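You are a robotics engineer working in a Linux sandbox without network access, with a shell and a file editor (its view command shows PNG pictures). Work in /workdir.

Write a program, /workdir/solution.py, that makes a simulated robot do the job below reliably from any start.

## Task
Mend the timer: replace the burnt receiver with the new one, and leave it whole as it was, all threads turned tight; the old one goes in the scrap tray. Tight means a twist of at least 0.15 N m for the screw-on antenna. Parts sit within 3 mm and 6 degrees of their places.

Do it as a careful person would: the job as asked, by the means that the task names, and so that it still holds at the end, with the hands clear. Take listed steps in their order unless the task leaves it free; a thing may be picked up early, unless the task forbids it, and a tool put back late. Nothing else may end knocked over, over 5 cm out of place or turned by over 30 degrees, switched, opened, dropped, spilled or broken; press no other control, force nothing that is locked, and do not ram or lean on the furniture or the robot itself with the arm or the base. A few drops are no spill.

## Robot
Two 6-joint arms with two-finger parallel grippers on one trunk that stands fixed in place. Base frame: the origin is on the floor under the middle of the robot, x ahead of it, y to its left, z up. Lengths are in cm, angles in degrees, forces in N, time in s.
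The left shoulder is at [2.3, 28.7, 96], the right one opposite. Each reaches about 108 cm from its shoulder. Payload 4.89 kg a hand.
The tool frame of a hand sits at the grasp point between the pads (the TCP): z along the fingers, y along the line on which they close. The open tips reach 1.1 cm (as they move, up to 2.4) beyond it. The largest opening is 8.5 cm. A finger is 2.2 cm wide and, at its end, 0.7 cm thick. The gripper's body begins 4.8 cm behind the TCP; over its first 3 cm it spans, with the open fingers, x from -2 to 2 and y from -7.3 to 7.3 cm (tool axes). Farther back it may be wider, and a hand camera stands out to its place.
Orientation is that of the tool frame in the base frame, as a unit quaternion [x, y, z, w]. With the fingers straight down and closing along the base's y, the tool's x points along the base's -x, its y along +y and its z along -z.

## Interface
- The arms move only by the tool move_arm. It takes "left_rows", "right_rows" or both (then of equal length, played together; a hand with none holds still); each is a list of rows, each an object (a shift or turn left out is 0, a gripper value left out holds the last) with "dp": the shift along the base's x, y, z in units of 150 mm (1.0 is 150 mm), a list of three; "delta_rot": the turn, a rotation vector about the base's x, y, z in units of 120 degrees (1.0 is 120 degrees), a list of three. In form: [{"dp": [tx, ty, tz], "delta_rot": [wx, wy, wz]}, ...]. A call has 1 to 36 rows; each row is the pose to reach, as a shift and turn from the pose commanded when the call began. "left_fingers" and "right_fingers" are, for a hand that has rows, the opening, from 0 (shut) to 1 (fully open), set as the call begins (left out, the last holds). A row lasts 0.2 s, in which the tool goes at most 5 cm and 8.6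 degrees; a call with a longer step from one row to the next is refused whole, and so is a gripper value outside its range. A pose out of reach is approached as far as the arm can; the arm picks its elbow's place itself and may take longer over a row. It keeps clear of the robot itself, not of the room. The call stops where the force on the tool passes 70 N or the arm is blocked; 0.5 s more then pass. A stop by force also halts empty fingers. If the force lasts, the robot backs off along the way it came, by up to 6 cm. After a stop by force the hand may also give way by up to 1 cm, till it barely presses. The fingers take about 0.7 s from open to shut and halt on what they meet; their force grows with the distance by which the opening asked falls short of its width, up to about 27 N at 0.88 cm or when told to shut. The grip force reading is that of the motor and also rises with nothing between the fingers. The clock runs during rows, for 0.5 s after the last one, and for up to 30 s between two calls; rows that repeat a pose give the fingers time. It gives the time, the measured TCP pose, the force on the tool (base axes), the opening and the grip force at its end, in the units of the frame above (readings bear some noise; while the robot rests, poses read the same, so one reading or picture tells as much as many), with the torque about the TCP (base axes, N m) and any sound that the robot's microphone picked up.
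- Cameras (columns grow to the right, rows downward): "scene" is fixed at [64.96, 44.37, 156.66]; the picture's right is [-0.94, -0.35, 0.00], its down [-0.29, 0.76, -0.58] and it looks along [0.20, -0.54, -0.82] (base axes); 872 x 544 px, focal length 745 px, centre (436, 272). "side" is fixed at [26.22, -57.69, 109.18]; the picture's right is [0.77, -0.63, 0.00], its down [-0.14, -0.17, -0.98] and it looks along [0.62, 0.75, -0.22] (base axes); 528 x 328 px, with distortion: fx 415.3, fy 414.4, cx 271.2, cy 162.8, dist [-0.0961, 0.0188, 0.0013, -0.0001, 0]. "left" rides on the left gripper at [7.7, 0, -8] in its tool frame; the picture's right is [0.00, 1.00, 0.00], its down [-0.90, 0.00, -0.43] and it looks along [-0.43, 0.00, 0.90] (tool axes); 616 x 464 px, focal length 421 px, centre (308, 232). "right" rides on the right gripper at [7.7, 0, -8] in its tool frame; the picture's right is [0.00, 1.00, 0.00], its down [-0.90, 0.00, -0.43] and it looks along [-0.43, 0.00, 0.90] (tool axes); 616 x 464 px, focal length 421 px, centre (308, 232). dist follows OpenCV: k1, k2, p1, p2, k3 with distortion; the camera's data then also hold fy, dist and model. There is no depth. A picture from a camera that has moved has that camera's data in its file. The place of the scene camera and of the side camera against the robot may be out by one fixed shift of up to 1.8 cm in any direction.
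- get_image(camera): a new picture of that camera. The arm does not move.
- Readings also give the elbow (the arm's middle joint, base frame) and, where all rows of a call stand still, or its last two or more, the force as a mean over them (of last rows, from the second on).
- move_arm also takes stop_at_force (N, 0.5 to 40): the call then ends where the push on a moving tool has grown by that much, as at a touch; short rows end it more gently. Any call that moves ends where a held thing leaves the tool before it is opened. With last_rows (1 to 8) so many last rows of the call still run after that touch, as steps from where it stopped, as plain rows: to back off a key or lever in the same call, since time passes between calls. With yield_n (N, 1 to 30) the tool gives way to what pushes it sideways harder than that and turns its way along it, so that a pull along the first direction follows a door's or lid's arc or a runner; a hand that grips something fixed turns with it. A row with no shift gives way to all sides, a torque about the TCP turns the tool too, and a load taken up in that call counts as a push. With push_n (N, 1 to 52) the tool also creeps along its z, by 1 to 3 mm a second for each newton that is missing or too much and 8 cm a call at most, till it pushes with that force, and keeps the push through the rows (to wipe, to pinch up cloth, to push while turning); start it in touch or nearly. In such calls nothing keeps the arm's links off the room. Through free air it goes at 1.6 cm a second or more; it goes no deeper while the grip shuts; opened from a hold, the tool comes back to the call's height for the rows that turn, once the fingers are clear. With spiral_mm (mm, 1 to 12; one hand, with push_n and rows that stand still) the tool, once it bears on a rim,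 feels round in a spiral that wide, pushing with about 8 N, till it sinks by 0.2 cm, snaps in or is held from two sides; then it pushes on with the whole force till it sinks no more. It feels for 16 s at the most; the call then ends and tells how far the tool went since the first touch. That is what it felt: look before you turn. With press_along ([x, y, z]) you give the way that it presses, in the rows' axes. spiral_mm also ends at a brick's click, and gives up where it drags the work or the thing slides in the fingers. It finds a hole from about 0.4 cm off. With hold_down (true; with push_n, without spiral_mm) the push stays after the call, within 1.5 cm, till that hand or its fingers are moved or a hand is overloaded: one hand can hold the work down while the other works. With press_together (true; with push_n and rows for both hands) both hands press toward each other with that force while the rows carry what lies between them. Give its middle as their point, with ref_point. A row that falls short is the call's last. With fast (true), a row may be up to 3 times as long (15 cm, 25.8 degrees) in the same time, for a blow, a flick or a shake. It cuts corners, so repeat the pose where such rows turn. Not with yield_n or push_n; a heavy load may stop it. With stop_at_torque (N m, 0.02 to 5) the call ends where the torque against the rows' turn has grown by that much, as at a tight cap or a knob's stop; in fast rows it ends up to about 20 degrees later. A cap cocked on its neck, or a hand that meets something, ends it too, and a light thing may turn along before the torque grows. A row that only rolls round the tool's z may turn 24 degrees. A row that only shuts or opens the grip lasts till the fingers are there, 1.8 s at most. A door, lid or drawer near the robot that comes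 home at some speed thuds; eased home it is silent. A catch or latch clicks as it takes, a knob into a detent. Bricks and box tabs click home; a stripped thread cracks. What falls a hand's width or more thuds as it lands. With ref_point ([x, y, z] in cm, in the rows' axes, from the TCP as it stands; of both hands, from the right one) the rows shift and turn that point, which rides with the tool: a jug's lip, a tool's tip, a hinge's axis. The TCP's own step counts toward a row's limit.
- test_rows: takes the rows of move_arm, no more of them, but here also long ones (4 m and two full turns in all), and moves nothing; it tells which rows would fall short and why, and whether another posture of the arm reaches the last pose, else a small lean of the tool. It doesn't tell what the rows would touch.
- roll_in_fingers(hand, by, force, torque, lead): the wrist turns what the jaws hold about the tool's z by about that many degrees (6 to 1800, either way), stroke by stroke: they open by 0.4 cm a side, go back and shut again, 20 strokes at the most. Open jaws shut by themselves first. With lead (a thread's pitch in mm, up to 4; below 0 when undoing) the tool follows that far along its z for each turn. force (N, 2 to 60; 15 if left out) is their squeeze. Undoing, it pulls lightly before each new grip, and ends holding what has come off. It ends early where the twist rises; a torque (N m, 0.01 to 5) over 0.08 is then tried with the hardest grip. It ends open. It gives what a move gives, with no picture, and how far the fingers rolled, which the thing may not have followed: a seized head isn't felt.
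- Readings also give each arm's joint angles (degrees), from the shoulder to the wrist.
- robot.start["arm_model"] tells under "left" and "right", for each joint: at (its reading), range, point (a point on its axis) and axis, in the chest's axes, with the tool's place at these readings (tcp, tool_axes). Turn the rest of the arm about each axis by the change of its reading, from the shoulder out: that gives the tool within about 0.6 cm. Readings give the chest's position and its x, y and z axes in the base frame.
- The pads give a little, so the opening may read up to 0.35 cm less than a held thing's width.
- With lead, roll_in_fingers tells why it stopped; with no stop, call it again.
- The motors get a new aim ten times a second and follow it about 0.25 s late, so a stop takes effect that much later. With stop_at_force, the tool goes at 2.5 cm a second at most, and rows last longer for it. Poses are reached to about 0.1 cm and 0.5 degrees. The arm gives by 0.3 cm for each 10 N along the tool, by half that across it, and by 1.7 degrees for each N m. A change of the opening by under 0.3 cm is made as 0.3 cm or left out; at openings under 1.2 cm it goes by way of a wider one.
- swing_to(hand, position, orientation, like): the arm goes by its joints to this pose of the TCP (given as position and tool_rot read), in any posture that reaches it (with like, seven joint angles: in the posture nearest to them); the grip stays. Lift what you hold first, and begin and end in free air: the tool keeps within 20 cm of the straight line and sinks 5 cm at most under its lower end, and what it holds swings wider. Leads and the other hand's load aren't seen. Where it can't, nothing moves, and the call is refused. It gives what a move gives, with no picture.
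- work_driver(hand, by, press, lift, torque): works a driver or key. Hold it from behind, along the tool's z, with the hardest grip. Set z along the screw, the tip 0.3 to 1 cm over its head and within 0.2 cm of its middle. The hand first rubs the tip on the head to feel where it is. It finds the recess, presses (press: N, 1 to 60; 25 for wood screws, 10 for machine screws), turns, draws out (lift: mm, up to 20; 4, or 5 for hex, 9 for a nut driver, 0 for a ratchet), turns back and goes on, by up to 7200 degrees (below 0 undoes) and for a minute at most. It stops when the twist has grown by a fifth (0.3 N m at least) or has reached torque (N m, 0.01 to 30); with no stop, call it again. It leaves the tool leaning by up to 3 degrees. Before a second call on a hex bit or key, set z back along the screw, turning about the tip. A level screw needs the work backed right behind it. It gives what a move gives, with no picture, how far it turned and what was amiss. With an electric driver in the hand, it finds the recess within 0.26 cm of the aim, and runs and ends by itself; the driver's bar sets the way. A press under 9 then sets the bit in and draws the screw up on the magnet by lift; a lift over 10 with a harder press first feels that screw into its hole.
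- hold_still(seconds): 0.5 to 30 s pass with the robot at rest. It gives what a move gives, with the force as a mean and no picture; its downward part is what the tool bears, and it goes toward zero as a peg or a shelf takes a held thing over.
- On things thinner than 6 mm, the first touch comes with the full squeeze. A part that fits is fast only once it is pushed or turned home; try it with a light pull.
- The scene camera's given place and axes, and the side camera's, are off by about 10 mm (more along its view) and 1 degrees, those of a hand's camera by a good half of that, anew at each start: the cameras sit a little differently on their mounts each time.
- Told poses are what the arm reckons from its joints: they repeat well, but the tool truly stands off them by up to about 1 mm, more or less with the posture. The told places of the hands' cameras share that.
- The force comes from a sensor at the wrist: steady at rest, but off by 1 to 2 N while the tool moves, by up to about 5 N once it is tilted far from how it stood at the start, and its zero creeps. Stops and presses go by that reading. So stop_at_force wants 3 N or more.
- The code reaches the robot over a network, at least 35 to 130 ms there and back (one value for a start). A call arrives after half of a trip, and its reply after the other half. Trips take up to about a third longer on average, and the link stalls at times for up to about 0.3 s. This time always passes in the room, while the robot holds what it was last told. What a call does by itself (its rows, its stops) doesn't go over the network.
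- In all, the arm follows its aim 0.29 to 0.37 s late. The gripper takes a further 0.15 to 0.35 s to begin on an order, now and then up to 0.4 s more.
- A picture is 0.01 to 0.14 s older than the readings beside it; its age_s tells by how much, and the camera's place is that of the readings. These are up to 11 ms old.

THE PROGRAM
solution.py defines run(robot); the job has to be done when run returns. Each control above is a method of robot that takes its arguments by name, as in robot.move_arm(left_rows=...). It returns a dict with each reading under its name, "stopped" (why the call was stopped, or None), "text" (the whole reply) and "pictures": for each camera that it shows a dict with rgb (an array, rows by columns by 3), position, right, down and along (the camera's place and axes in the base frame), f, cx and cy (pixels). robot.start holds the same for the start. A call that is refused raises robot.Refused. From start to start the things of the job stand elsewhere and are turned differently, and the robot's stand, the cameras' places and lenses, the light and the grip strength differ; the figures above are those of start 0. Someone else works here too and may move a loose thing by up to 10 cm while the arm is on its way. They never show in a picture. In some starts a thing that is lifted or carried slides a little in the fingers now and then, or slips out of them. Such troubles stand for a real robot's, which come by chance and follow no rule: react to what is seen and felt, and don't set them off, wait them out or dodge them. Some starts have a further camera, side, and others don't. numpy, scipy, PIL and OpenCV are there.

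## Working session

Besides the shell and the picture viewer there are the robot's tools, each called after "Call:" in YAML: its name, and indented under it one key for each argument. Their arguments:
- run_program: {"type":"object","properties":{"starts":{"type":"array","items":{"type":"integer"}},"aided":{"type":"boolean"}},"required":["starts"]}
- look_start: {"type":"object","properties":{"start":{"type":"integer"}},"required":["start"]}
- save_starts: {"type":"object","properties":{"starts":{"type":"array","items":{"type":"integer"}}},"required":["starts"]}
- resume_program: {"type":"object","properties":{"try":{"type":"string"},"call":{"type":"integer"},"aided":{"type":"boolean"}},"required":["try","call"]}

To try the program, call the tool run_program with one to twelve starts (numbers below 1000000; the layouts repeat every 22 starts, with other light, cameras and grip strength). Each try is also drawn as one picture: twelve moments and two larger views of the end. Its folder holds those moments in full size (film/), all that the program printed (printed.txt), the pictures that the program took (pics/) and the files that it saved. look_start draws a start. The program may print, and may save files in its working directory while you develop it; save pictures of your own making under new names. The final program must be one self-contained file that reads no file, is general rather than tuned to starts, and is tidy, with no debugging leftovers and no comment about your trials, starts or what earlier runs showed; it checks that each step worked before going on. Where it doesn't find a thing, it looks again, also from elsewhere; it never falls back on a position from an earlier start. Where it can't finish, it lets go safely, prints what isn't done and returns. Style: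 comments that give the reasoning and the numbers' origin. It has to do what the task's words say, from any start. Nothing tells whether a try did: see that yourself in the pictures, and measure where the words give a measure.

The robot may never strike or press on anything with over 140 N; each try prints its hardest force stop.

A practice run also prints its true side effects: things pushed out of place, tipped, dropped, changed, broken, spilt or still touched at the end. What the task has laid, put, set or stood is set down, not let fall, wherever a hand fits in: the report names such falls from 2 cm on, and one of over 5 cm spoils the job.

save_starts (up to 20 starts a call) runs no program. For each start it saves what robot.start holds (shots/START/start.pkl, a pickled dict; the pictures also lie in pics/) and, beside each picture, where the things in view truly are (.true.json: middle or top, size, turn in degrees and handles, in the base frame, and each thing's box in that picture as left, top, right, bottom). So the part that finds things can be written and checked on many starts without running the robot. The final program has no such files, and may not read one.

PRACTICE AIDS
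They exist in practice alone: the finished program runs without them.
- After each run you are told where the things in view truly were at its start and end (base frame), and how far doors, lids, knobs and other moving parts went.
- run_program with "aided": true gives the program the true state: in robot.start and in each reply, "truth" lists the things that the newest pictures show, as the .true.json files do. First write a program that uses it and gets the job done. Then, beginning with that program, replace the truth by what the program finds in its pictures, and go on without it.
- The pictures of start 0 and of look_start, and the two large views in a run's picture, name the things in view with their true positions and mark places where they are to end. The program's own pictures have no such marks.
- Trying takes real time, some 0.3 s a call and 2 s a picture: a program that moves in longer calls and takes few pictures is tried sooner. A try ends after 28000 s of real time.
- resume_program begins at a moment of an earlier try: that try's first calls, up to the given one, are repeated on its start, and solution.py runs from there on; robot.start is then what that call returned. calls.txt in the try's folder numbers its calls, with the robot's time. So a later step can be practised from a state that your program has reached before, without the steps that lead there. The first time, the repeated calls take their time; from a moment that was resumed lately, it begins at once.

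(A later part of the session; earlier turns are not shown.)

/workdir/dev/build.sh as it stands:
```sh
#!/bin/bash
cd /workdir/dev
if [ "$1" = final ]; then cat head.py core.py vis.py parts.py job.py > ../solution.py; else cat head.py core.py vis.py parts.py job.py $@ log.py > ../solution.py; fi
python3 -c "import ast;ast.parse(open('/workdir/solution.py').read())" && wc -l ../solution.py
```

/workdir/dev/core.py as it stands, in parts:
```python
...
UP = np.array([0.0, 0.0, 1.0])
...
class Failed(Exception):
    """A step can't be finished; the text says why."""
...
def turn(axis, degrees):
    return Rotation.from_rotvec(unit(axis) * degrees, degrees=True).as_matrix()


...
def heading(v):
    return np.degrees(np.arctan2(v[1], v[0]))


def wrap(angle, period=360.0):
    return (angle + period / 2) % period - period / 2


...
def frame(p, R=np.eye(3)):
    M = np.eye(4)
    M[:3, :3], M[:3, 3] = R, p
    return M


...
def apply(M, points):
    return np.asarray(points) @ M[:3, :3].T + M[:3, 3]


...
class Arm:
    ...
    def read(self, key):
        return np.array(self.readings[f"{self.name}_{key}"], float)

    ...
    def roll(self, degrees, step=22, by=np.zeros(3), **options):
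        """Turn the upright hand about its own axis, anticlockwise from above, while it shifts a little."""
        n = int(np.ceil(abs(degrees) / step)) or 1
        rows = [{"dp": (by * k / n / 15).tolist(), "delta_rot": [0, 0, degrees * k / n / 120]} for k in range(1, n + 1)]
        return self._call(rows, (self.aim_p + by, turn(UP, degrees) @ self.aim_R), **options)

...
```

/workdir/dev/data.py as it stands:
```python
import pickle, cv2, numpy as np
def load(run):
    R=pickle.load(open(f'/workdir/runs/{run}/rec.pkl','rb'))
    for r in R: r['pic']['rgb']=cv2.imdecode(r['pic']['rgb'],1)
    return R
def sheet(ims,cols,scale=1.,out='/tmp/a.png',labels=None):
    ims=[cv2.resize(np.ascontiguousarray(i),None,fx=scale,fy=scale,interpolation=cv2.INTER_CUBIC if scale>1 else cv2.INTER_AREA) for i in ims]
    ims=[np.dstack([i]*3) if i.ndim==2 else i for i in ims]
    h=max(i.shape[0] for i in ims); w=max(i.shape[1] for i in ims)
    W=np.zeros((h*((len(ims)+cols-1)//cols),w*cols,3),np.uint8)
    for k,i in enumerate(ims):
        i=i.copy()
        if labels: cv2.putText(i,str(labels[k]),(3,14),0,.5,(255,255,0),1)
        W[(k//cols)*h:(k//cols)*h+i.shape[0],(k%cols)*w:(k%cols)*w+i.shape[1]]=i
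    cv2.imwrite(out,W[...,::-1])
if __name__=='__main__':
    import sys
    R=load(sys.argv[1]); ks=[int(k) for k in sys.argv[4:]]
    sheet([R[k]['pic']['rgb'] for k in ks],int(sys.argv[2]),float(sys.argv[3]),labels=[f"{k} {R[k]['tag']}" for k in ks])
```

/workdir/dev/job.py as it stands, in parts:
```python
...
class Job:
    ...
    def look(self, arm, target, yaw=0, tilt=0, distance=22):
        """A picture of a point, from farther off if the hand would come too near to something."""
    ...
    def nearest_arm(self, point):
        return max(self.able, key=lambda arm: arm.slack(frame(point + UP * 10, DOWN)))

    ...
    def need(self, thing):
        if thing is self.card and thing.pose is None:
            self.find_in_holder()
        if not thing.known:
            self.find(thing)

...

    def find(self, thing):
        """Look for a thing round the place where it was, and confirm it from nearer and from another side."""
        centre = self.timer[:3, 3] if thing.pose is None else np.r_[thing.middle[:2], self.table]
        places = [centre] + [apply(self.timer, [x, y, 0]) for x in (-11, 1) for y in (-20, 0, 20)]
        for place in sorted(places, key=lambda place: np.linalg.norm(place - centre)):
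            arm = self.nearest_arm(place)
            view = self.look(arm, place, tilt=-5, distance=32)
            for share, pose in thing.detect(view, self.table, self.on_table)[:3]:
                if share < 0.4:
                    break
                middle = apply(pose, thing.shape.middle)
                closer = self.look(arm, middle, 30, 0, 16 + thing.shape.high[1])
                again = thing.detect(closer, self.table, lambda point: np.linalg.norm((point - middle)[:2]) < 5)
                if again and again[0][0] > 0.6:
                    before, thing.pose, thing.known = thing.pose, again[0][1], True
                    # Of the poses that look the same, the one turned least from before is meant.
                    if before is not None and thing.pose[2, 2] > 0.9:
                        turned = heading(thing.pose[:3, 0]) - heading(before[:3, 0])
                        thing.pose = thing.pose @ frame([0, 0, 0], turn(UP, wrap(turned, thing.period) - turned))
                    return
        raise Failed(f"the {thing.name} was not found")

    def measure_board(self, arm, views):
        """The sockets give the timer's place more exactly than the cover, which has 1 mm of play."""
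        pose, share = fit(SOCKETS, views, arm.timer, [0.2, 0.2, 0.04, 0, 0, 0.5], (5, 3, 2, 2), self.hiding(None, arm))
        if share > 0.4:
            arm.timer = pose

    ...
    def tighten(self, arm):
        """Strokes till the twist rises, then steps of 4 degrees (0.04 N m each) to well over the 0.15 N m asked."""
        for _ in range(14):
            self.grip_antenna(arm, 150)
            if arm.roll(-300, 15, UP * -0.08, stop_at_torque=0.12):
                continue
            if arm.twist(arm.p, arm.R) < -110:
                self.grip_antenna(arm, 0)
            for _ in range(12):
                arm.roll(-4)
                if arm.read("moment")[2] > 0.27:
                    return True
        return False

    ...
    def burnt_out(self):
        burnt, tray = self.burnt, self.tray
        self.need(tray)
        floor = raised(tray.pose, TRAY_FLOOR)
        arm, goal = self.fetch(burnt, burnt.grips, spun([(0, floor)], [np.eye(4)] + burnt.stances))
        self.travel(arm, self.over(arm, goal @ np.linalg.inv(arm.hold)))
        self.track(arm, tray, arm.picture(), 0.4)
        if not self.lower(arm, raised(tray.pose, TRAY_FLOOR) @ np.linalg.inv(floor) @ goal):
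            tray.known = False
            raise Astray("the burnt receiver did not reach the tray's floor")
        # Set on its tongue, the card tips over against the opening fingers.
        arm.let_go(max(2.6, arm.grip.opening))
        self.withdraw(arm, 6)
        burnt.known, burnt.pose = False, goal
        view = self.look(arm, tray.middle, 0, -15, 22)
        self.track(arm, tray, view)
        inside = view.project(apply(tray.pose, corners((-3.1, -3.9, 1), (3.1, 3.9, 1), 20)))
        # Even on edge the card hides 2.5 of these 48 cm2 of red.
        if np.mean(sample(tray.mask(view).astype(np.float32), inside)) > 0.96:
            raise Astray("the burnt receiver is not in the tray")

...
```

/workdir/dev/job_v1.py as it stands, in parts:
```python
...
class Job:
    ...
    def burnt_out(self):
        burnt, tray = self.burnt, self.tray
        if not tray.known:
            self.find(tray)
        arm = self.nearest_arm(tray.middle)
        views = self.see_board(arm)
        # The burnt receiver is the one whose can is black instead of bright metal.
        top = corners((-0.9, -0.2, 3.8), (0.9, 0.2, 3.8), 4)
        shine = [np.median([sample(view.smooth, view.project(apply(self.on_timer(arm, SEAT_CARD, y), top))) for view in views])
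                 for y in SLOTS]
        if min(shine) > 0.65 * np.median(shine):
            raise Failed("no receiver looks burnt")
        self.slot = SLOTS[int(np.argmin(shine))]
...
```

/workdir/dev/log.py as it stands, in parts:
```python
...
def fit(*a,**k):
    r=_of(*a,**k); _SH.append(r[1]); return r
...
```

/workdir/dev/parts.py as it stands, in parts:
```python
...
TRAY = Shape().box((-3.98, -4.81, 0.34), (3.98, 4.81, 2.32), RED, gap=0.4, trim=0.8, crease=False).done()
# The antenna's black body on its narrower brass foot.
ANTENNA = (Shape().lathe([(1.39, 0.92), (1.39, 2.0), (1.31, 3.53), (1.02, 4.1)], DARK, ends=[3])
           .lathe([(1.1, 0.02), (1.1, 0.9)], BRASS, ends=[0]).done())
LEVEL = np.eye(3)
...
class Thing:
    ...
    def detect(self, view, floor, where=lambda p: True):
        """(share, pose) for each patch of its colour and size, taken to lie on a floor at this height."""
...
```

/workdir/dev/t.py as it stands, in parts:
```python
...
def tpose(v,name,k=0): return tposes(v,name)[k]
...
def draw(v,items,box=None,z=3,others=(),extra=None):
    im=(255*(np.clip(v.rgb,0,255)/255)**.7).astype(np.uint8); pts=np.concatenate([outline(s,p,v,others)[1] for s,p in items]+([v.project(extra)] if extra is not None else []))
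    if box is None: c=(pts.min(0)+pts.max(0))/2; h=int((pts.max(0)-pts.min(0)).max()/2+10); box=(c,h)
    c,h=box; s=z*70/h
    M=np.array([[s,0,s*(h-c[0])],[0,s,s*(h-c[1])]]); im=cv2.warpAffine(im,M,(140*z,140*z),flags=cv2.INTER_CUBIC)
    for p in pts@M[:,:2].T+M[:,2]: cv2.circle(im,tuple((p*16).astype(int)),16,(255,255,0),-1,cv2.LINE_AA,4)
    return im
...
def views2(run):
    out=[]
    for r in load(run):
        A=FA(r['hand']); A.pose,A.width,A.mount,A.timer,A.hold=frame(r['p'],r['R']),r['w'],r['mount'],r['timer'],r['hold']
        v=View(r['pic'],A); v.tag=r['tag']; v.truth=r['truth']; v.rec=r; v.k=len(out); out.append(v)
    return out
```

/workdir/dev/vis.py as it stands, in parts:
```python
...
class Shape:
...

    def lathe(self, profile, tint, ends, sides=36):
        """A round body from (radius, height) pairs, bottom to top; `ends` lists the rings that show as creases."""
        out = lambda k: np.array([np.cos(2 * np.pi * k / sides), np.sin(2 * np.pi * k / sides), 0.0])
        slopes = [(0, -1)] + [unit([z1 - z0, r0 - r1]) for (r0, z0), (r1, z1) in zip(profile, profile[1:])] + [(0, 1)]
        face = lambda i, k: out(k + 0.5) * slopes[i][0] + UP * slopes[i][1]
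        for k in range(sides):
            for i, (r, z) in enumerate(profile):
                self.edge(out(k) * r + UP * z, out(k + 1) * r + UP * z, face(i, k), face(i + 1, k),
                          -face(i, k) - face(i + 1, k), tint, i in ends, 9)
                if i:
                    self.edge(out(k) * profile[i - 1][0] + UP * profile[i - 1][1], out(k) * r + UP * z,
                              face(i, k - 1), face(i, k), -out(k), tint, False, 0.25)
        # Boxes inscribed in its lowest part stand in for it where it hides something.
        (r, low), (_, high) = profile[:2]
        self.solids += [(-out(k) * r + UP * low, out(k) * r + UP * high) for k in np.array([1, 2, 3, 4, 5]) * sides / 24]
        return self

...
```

```bash
cd /workdir; grep -v '^    [lr] \|pic ' runs/015_start3/log.txt | cut -c1-170; sed -n '/STEP antenna_on/,$p' runs/015_start3/log.txt | grep '^    [lr] ' | cut -c1-150 | sed -n '6,16p;33,50p'; sed -n '/STEP burnt_out/,$p' runs/015_start8/log.txt | grep -v '^    [lr] ' | cut -c1-170 | head -24
```

```text
STEP find_timer [] snap 0 call 0
   survey left 5 timer [82.53 10.04 74.03] -0.02 mount [ 0.65  0.39 -0.63] share 1.00 0.7s
   survey right 5 timer [82.39 10.06 74.1 ] 0.19 mount [0.1  0.08 0.13] share 0.98 0.8s
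STEP antenna_off [] snap 1 call 22
   track antenna at [82.5  10.03 82.75] yaw 0.1 tilt 0.0 ERR [0.   0.03 0.15] dyaw 0.1 truetilt 0 share 0.73 0.0s
   take left hold [0.   0.   0.27] grip [0. 0. 0.] 4.6 share 0.00 0.0s
   measure_hold hold [-0.02 -0.    0.23] antenna at [72.42 27.03 81.73] yaw 0.2 tilt 0.5 ERR [0.02 0.03 0.03] dyaw -13.8 truetilt 1 share 0.64 0.1s
   track antenna at [72.33 27.08 76.15] yaw 0.2 tilt 0.0 ERR [0.03 0.08 0.15] dyaw -13.8 truetilt 0 share 0.67 0.0s
STEP cover_off [] snap 2 call 80
   track cover at [82.5  10.03 78.1 ] yaw -0.1 tilt 0.0 ERR [-0.    0.03  0.1 ] dyaw -0.1 truetilt 0 share 1.00 0.0s
   track cover at [82.5  10.03 78.09] yaw 0.1 tilt 0.0 ERR [-0.    0.03  0.09] dyaw 0.1 truetilt 0 share 0.98 0.0s
   take left hold [0.03 0.   1.45] grip [  0.   0. -90.] 8.0 share 0.00 0.0s
   measure_hold hold [ 0.03 -0.01  1.47] cover at [71.35 13.03 82.2 ] yaw 0.5 tilt 0.4 ERR [-0.05  0.03  0.1 ] dyaw 0.5 truetilt 0 share 0.98 0.1s
   track cover at [71.36 13.08 76.69] yaw 0.0 tilt 0.0 ERR [-0.04  0.08  0.09] dyaw 0.0 truetilt 0 share 0.98 0.0s
STEP spot_burnt [] snap 3 call 93
   measure_board [82.4  10.06 74.1 ] 0.21 share 0.90 0.0s
STEP burnt_out [] snap 4 call 99
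   measure_board [82.49 10.03 74.03] -0.19 share 0.87 0.0s
   track burnt receiver at [82.48  7.43 78.13] yaw -0.2 tilt 0.0 ERR [-0.02  0.03  0.03] dyaw -0.2 truetilt 0 share 0.87 0.0s
   measure_board [82.49 10.03 74.03] -0.28 share 0.76 0.0s
   track burnt receiver at [82.48  7.43 78.13] yaw -0.3 tilt 0.0 ERR [-0.02  0.03  0.03] dyaw -0.3 truetilt 0 share 0.76 0.0s
   take left hold [0.31 0.   2.65] grip [  0. -22.   0.] 1.45 share 0.00 0.0s
   track scrap tray at [78.25 -4.74 75.3 ] yaw 68.5 tilt 0.0 ERR [-0.05  0.06  0.1 ] dyaw 0.5 truetilt 0 share 1.00 0.0s
   measure_hold hold [ 0.26 -0.01  2.56] burnt receiver at [78.2  -4.77 82.03] yaw -21.3 tilt 0.3 ERR [-0.    0.03  0.13] dyaw -0.3 truetilt 0 share 0.69 0.1s
   track scrap tray at [78.33 -4.78 75.3 ] yaw 68.5 tilt 0.0 ERR [0.03 0.02 0.1 ] dyaw 0.5 truetilt 0 share 1.00 0.0s
STEP new_in [] snap 5 call 116
   track holder at [82.37 26.24 74.85] yaw -4.3 tilt 0.0 ERR [-0.03  0.04  0.15] dyaw -0.3 truetilt 0 share 0.95 0.0s
   track holder at [82.36 26.26 74.84] yaw -4.4 tilt 0.0 ERR [-0.04  0.06  0.14] dyaw -0.4 truetilt 0 share 0.94 0.0s
   track new receiver at [82.36 26.26 76.79] yaw -4.4 tilt 0.0 ERR [-0.04  0.06  0.09] dyaw -0.4 truetilt 0 share 0.94 0.0s
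   track holder at [82.35 26.26 74.84] yaw -4.5 tilt 0.0 ERR [-0.05  0.06  0.14] dyaw -0.5 truetilt 0 share 0.94 0.0s
   track new receiver at [82.35 26.26 76.79] yaw -4.5 tilt 0.0 ERR [-0.05  0.06  0.09] dyaw -0.5 truetilt 0 share 0.94 0.0s
   track holder at [82.33 26.23 74.84] yaw -4.2 tilt 0.0 ERR [-0.07  0.03  0.14] dyaw -0.2 truetilt 0 share 0.64 0.0s
   track new receiver at [82.33 26.23 76.79] yaw -4.2 tilt 0.0 ERR [-0.07  0.03  0.09] dyaw -0.2 truetilt 0 share 0.64 0.0s
   take left hold [0.24 0.   2.57] grip [  0. -22.   0.] 1.45 share 0.00 0.0s
   measure_hold hold [ 0.22 -0.01  2.53] new receiver at [82.43  7.43 84.73] yaw -0.6 tilt 0.3 ERR [-0.07  0.03  0.13] dyaw -0.6 truetilt 0 share 0.84 0.1s
   measure_board [82.51 10.   74.03] -0.24 share 0.84 0.0s
   measure_hold hold [ 0.22 -0.01  2.52] new receiver at [82.55  7.45 80.72] yaw 0.1 tilt 0.4 ERR [-0.05  0.05  0.12] dyaw 0.1 truetilt 0 share 0.81 0.1s
   measure_board [82.54 10.02 74.03] -0.25 share 0.84 0.0s
   measure_hold hold [ 0.22 -0.01  2.51] new receiver at [82.46  7.43 79.26] yaw -0.5 tilt 0.3 ERR [-0.04  0.03  0.16] dyaw -0.5 truetilt 0 share 0.80 0.1s
   measure_board [82.5  10.05 74.03] -0.32 share 0.76 0.0s
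   measure_board [82.54 10.03 74.03] -0.11 share 0.85 0.0s
   new_in RESULT new receiver at [82.52  7.44 78.19] yaw -0.1 tilt 0.3 ERR [0.02 0.04 0.09] dyaw -0.1 truetilt 0 share 0.95 1.0s
STEP cover_on [] snap 6 call 140
   track cover at [71.35 13.06 76.69] yaw -0.0 tilt 0.0 ERR [-0.05  0.06  0.09] dyaw -0.0 truetilt 0 share 1.00 0.0s
   track cover at [71.36 13.05 76.69] yaw 0.0 tilt 0.0 ERR [-0.04  0.05  0.09] dyaw 0.0 truetilt 0 share 1.00 0.0s
   take left hold [-0.05 -0.    1.51] grip [  0.   0. -90.] 8.0 share 0.00 0.0s
   measure_hold hold [-0.03 -0.01  1.51] cover at [82.53 10.08 85.2 ] yaw -0.0 tilt 0.0 ERR [0.03 0.08 0.1 ] dyaw -0.0 truetilt 0 share 0.98 0.1s
   measure_hold hold [-0.02 -0.02  1.51] cover at [82.53 10.08 79.56] yaw -0.5 tilt 0.2 ERR [-0.07  0.08  0.06] dyaw 0.5 truetilt 0 share 0.98 0.0s
   cover_on RESULT cover at [82.51 10.02 78.03] yaw -0.1 tilt 0.1 ERR [0.01 0.02 0.03] dyaw -0.1 truetilt 0 share 1.00 0.4s
STEP antenna_on [] snap 7 call 157
   track antenna at [72.32 27.05 76.15] yaw 0.1 tilt 0.0 ERR [0.02 0.05 0.15] dyaw -13.9 truetilt 0 share 0.64 0.0s
   track antenna at [72.31 27.07 76.15] yaw 0.1 tilt 0.0 ERR [0.01 0.07 0.15] dyaw -13.9 truetilt 0 share 0.64 0.0s
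   track antenna at [72.28 27.05 76.15] yaw -0.0 tilt 0.0 ERR [-0.02  0.05  0.15] dyaw -14.0 truetilt 0 share 0.61 0.0s
   take left hold [-0.   -0.    0.63] grip [0. 0. 0.] 4.6 share 0.00 0.0s
   measure_hold hold [-0.02 -0.    0.68] antenna at [82.6  10.05 84.78] yaw 0.2 tilt 0.4 ERR [0.   0.05 0.08] dyaw -13.8 truetilt 0 share 0.56 0.1s
   antenna_on RESULT antenna at [82.54 10.02 82.66] yaw 0.2 tilt 0.3 ERR [0.04 0.02 0.06] dyaw 11.2 truetilt 0 share 0.66 0.6s
PRINT The timer is mended.
STEP leave [] snap 7 call 220
    l #166 t304.1 n12  p[82.58 10.05 85.47] e[ 0.04  0.02 -0.05] F[-0.6 -0.1 -0.3] Mz-0.01 w2.76  
    l #168 t305.6 n3 {'top_at_force': 5} p[82.53 10.03 84.78] e[0.06 0.01 0.06] F[-0.6 -0.1  0.1] Mz-0.02 w2.76  
    l #169 t307.6 n8 {'top_at_force': 4} p[82.52 10.02 83.84] e[ 0.06 -0.01  0.33] F[0.3 0.  0.7] Mz-0.04 w2.76 stopped in row 7 (left hand): the forc
    l #170 t312.1 n3 {'push_n': 10, 'spiral_mm': 5, 'press_along': ''} p[82.5  10.02 83.84] e[-0.02  0.    0.  ] F[-1.6  0.1  7.8] Mz-0.02 w2.76 stopp
    l #171 t313.0 n1  p[82.5  10.02 83.84] e[ 0.   0.  -0.1] F[ 0.1 -0.4 -1.7] Mz-0.02 w2.76  
    l #172 t314.6 n4 {'op_at_torque': 0.12} p[82.52 10.04 83.83] e[ 0.02  0.02 -0.11] F[-0.4 -0.2 -2.8] Mz0.02 w2.76  
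    l #173 t315.8 n2  p[82.52 10.04 83.83] e[ 0.02  0.02 -0.41] F[ -0.2  -0.2 -10.5] Mz-0.01 w2.76  
    l #174 t316.7 n1  p[82.52 10.04 83.83] e[ 0.02  0.02 -0.11] F[-2.   0.2 -4.4] Mz0.0 w2.76  
    l #175 t318.9 n1 {'left_fingers': 0.49} p[82.52 10.03 83.83] e[ 0.02  0.01 -0.11] F[-0.6 -0.2 -0.1] Mz-0.01 w4.2  
    l #176 t319.8 n1  p[82.5  10.06 83.94] e[0.   0.04 0.  ] F[-0.7 -0.6  0. ] Mz-0.02 w4.2  
    l #177 t320.8 n1 {'left_fingers': 0.49} p[82.5  10.05 83.94] e[0.   0.03 0.  ] F[-0.4 -0.2  0. ] Mz-0.02 w4.2  
    l #194 t370.5 n14  p[82.52 10.03 83.29] e[-0.02 -0.   -0.04] F[0.1 0.1 0. ] Mz-0.01 w4.2  
    l #195 t372.7 n1 {'left_fingers': 0.0} p[82.52 10.02 83.3 ] e[-0.02 -0.01 -0.03] F[-0.1 -0.1  0.4] Mz-0.02 w2.72  
    l #196 t377.4 n20 {'op_at_torque': 0.12} p[82.54 10.05 83.26] e[0.   0.02 0.01] F[ 0.1 -0.1  0.3] Mz0.0 w2.72  
    l #197 t379.0 n1 {'left_fingers': 0.49} p[82.54 10.05 83.27] e[0.   0.02 0.02] F[-0.2 -0.3  0.3] Mz-0.03 w4.2  
    l #198 t382.6 n14  p[82.51 10.04 83.31] e[-0.03  0.01 -0.02] F[ 0.1 -0.2  0.2] Mz0.0 w4.2  
    l #199 t384.2 n1 {'left_fingers': 0.0} p[82.5  10.03 83.32] e[-0.04 -0.   -0.01] F[-0.2 -0.3  0.3] Mz-0.01 w2.76  
    l #200 t388.9 n20 {'op_at_torque': 0.12} p[82.49 10.02 83.26] e[-0.05 -0.01  0.01] F[-0.3  0.1  0. ] Mz0.01 w2.76  
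    l #201 t390.3 n1 {'left_fingers': 0.49} p[82.49 10.02 83.26] e[-0.05 -0.01  0.01] F[-0.1  0.   0.1] Mz-0.02 w4.2  
    l #202 t393.9 n14  p[82.53 10.03 83.31] e[-0.01 -0.   -0.02] F[ 0.  -0.2  0. ] Mz0.0 w4.2  
    l #203 t395.2 n1 {'left_fingers': 0.0} p[82.52 10.01 83.32] e[-0.02 -0.02 -0.01] F[-0.4 -0.3  0.3] Mz-0.02 w2.76  
    l #204 t400.0 n20 {'op_at_torque': 0.12} p[82.52 10.02 83.26] e[-0.02 -0.01  0.01] F[-0.1 -0.2  0.4] Mz0.07 w2.76  
    l #205 t401.5 n1 {'left_fingers': 0.49} p[82.52 10.02 83.26] e[-0.02 -0.01  0.01] F[-0.2 -0.1  0.2] Mz-0.01 w4.2  
    l #206 t405.1 n14  p[82.52 10.02 83.29] e[-0.02 -0.01 -0.04] F[-0.2 -0.2  0.1] Mz-0.02 w4.2  
    l #207 t406.6 n1 {'left_fingers': 0.0} p[82.52 10.01 83.31] e[-0.02 -0.02 -0.02] F[-0.3 -0.3 -0.1] Mz-0.03 w2.72  
    l #208 t407.7 n20 {'op_at_torque': 0.12} p[82.51 10.01 83.3 ] e[-0.03 -0.02  0.05] F[-0.2 -0.3  0.1] Mz-0.13 w2.72 stopped in row 2 (left hand): t
    l #209 t408.7 n1  p[82.51 10.01 83.3 ] e[0. 0. 0.] F[-1.4 -1.1  1. ] Mz0.13 w2.72  
    l #210 t409.7 n1  p[82.51 10.01 83.3 ] e[0. 0. 0.] F[-1.6  1.   1.5] Mz0.14 w2.72  
    l #211 t410.6 n1  p[82.51 10.01 83.3 ] e[0. 0. 0.] F[-1.8 -0.7  0.9] Mz0.08 w2.72  
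STEP burnt_out [] snap 4 call 99
   pic 19
   measure_board [87.46 -0.06 73.98] -0.30 share 0.85 0.0s
   track burnt receiver at [87.45 -2.66 78.08] yaw -0.3 tilt 0.0 ERR [-0.05 -0.06 -0.02] dyaw -0.3 truetilt 0 share 0.85 0.0s
   pic 20
   measure_board [87.42 -0.06 74.01] -0.32 share 0.65 0.0s
   track burnt receiver at [87.41 -2.66 78.11] yaw -0.3 tilt 0.0 ERR [-0.09 -0.06  0.01] dyaw -0.3 truetilt 0 share 0.65 0.0s
   take right hold [ 0.36 -0.    2.57] grip [  0. -22.   0.] 1.45 share 0.00 0.0s
   pic 21
   track scrap tray at [ 86.14 -18.22  75.17] yaw 89.9 tilt 0.0 ERR [-0.86  0.78 -0.03] dyaw -0.1 truetilt 0 share 0.59 0.0s
   pic 22
   measure_hold hold [ 0.33 -0.01  2.51] burnt receiver at [ 86.13 -18.2   81.89] yaw -0.3 tilt 0.3 ERR [-0.07 -0.    0.09] dyaw -0.3 truetilt 0 share 0.63 0.1s
   pic 23
  !! track Astray the scrap tray is not where it was share 0.46
PRINT Again, since the scrap tray is not where it was.
STEP burnt_out [] snap 5 call 115
STEP find ['scrap tray'] snap 5 call 115
   pic 24
   pic 25
   find scrap tray at [ 86.99 -19.05  75.17] yaw -0.0 tilt 0.0 ERR [-0.01 -0.05 -0.03] dyaw -0.0 truetilt 0 share 0.83 0.4s
STEP find ['burnt receiver'] snap 5 call 119
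   pic 26
   pic 27
   pic 28
```

```bash
cd /workdir/dev; sed -n '/#209 /,/#218 /p' ../runs/015_start3/log.txt | cut -c1-120; grep -A12 "torque grew" ../runs/015_start14/log.txt | cut -c1-120; cat > /tmp/y.py <<'E'
exec(open('/workdir/dev/t.py').read())
ims=[]
V=views2('015_start8')
for k in (21,23,25):
    v=V[k]; ims.append(draw(v,[(TRAY,tpose(v,'scrap tray'))],z=3))
V=views2('015_start3')
for v in V:
    if v.tag=='antenna_on' and len(ims)<9 and not v.rec['held']:
        P=fit(ANTENNA,[v],tpose(v,'screw-on antenna'),[.1,.1,.1,0,0,0],(3,2,2))[0]; ims.append(draw(v,[(ANTENNA,P)]))
sheet(ims,4,.85)
E
python3 /tmp/y.py
```

```text
    l #209 t408.7 n1  p[82.51 10.01 83.3 ] e[0. 0. 0.] F[-1.4 -1.1  1. ] Mz0.13 w2.72  
    l #210 t409.7 n1  p[82.51 10.01 83.3 ] e[0. 0. 0.] F[-1.6  1.   1.5] Mz0.14 w2.72  
    l #211 t410.6 n1  p[82.51 10.01 83.3 ] e[0. 0. 0.] F[-1.8 -0.7  0.9] Mz0.08 w2.72  
    l #212 t411.6 n1  p[82.51 10.   83.3 ] e[ 0.   -0.01  0.  ] F[ 2.5 -0.4  0.3] Mz0.19 w2.72  
    l #213 t412.5 n1  p[82.51 10.   83.3 ] e[ 0.   -0.01  0.  ] F[ 0.2 -0.7  0. ] Mz0.29 w2.72  
    l #214 t413.9 n1 {'left_fingers': 0.54} p[82.51 10.   83.3 ] e[ 0.   -0.01  0.  ] F[-0.1 -0.2 -0.1] Mz0.0 w4.6  
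    l #215 t415.6 n5  p[82.54 10.02 88.33] e[0.02 0.02 0.03] F[ 0.2  0.1 -0.3] Mz-0.02 w4.6  
    l #216 t416.6 n1  p[82.5  10.02 88.92] e[-0.02  0.02  0.02] F[-0.2 -0.1 -0.2] Mz-0.03 w4.6  
    l #217 t420.6 n16 {'left_fingers': 1.0} p[79.43  7.8  91.83] e[ 0.04  0.   -0.01] F[ 0.6 -0.1  0.4] Mz0.02 w8.48  
   pic 42
    l #219 t423.1 n8 {'left_fingers': 1.0} p[78.85 11.   91.83] e[ 0.05 -0.   -0.01] F[-0.3 -0.6  0.1] Mz0.05 w8.48  
   pic 43
   antenna_on RESULT antenna at [82.54 10.02 82.66] yaw 0.2 tilt 0.3 ERR [0.04 0.02 0.06] dyaw 11.2 truetilt 0 share 0.6
PRINT The timer is mended.
STEP leave [] snap 7 call 220
    l #221 t426.0 n10  p[ 52.03  33.66 104.96] e[ 0.01  0.05 -0.01] F[-0.3 -0.3 -0.2] Mz-0.02 w8.48  
    r #197 t376.8 n20 {'op_at_torque': 0.12} p[ 68.94 -47.75  83.22] e[0.02 0.01 0.08] F[-0.2  0.4  0.5] Mz-0.09 w2.77 s
    r #198 t377.8 n1  p[ 68.94 -47.75  83.22] e[0. 0. 0.] F[ 1.8  0.3 -0.1] Mz0.16 w2.77  
    r #199 t378.7 n1  p[ 68.94 -47.75  83.22] e[0. 0. 0.] F[-0.3  0.5 -0.3] Mz0.19 w2.77  
    r #200 t379.6 n1  p[ 68.94 -47.75  83.22] e[0. 0. 0.] F[-2.2  0.4  2.3] Mz0.16 w2.77  
    r #201 t380.6 n1  p[ 68.94 -47.76  83.22] e[ 0.   -0.01  0.  ] F[ 2.  -0.7 -0.3] Mz0.25 w2.77  
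    r #202 t381.5 n1  p[ 68.94 -47.76  83.22] e[ 0.   -0.01  0.  ] F[ 1.8 -0.8 -0.3] Mz0.31 w2.77  
    r #203 t383.7 n1 {'ight_fingers': 0.54} p[ 68.94 -47.75  83.22] e[0. 0. 0.] F[ 0.   0.2 -0.1] Mz-0.02 w4.59  
    r #204 t385.4 n5  p[ 68.93 -47.75  88.23] e[-0.02 -0.01  0.01] F[-0.5  0.2 -0.6] Mz-0.01 w4.59  
    r #205 t386.3 n1  p[ 68.93 -47.75  88.72] e[-0.02 -0.01 -0.01] F[ 0.   0.7 -0.5] Mz-0.02 w4.59  
    r #206 t391.5 n22 {'ight_fingers': 1.0} p[ 65.95 -46.35  91.28] e[-0.04  0.03  0.02] F[0.5 0.3 0.6] Mz-0.02 w8.51  
   pic 38
    r #208 t394.0 n8 {'ight_fingers': 1.0} p[ 68.13 -44.6   91.3 ] e[0.04 0.03 0.04] F[-0.5  0.7  0.1] Mz0.04 w8.51  
   pic 39
```

View /tmp/a.png

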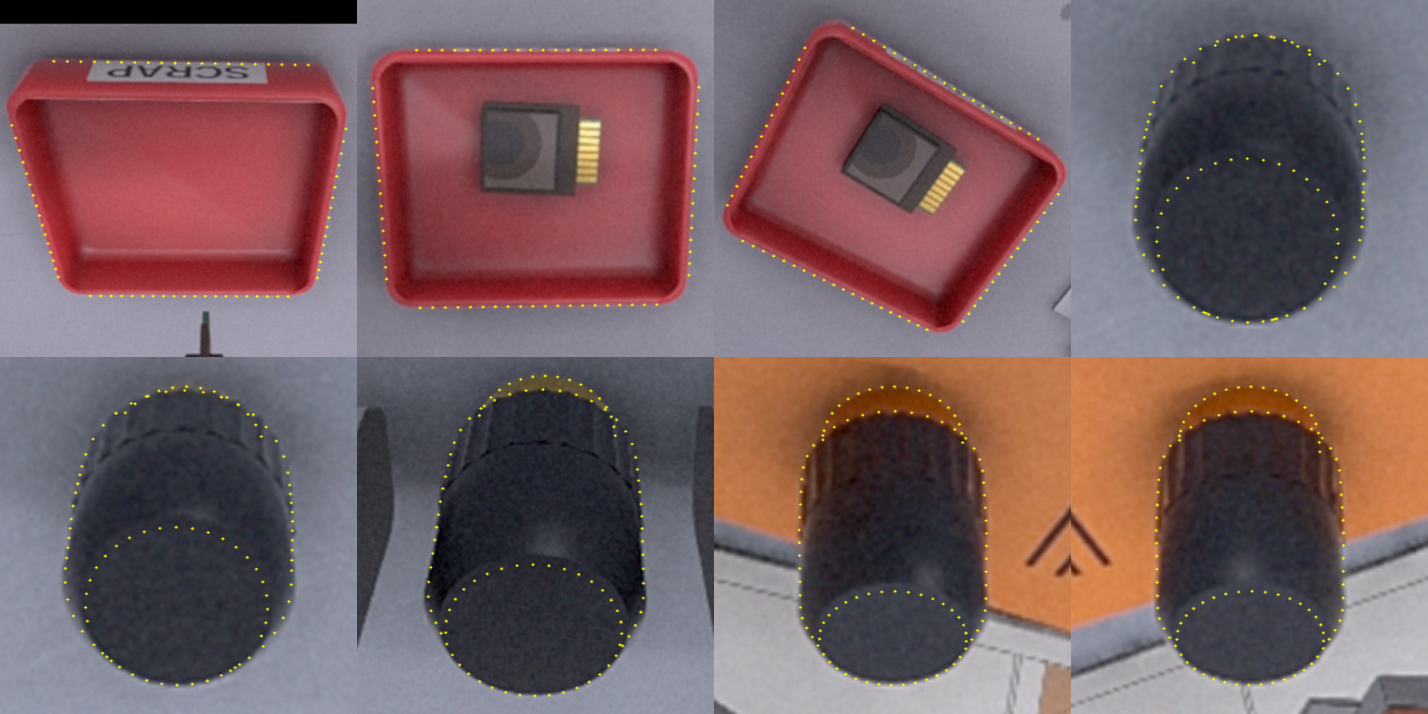

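```bash
cd /workdir/dev; python3 - <<'E'
s=open('vis.py').read()
s=s.replace("def lathe(self, profile, tint, ends, sides=36):","def lathe(self, profile, tint, sides=36):").replace("bottom to top; `ends` lists the rings that show as creases.","bottom to top; only its outline counts.").replace("tint, i in ends, 9)","tint, False, 9)")
open('vis.py','w').write(s)
s=open('parts.py').read()
s=s.replace(", ends=[3])",")").replace(", ends=[0])",")")
open('parts.py','w').write(s)
s=open('job.py').read()
s=s.replace('''            for _ in range(12):
                arm.roll(-4)
                if arm.read("moment")[2] > 0.27:
                    return True
''','''            twists = [0.0]
            while len(twists) < 14 and np.mean(twists[-2:]) < 0.3:     # a single reading is good to 0.05 N m
                arm.roll(-4)
                twists.append(arm.read("moment")[2])
            if np.mean(twists[-2:]) > 0.24:
                return True
''')
s=s.replace('''        self.need(tray)
        floor =''','''        self.find(tray)
        floor =''')
a=s.index("    def find(self"); b=s.index("    def measure_board(")
s=s[:a]+'''    def leads(self, thing):
        """Points where a thing may be: where it was last, then what wide views show, nearest that place first."""
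        centre = self.timer[:3, 3] if thing.pose is None else np.r_[thing.middle[:2], self.table]
        if thing.pose is not None:
            yield centre + UP
        places = [centre] + [apply(self.timer, [x, y, 0]) for x in (-11, 1) for y in (-20, 0, 20)]
        for place in sorted(places, key=lambda place: np.linalg.norm(place - centre)):
            view = self.look(self.nearest_arm(place), place, 0, -5, 32)
            for share, pose in thing.detect(view, self.table, self.on_table)[:3]:
                if share > 0.4:
                    yield apply(pose, thing.shape.middle)

    def find(self, thing):
        """Follow the leads till a close look confirms one."""
        for lead in self.leads(thing):
            view = self.look(self.nearest_arm(lead), lead, 30, -5, 17 + thing.shape.high[1])
            found = thing.detect(view, self.table, lambda point: np.linalg.norm((point - lead)[:2]) < 5)
            if found and found[0][0] > 0.6:
                before, thing.pose, thing.known = thing.pose, found[0][1], True
                # Of the poses that look the same, the one turned least from before is meant.
                if before is not None and thing.pose[2, 2] > 0.9:
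                    turned = heading(thing.pose[:3, 0]) - heading(before[:3, 0])
                    thing.pose = thing.pose @ frame([0, 0, 0], turn(UP, wrap(turned, thing.period) - turned))
                return
        raise Failed(f"the {thing.name} was not found")

'''+s[b:]
open('job.py','w').write(s)
E
./build.sh
```

```text
1541 ../solution.py
```

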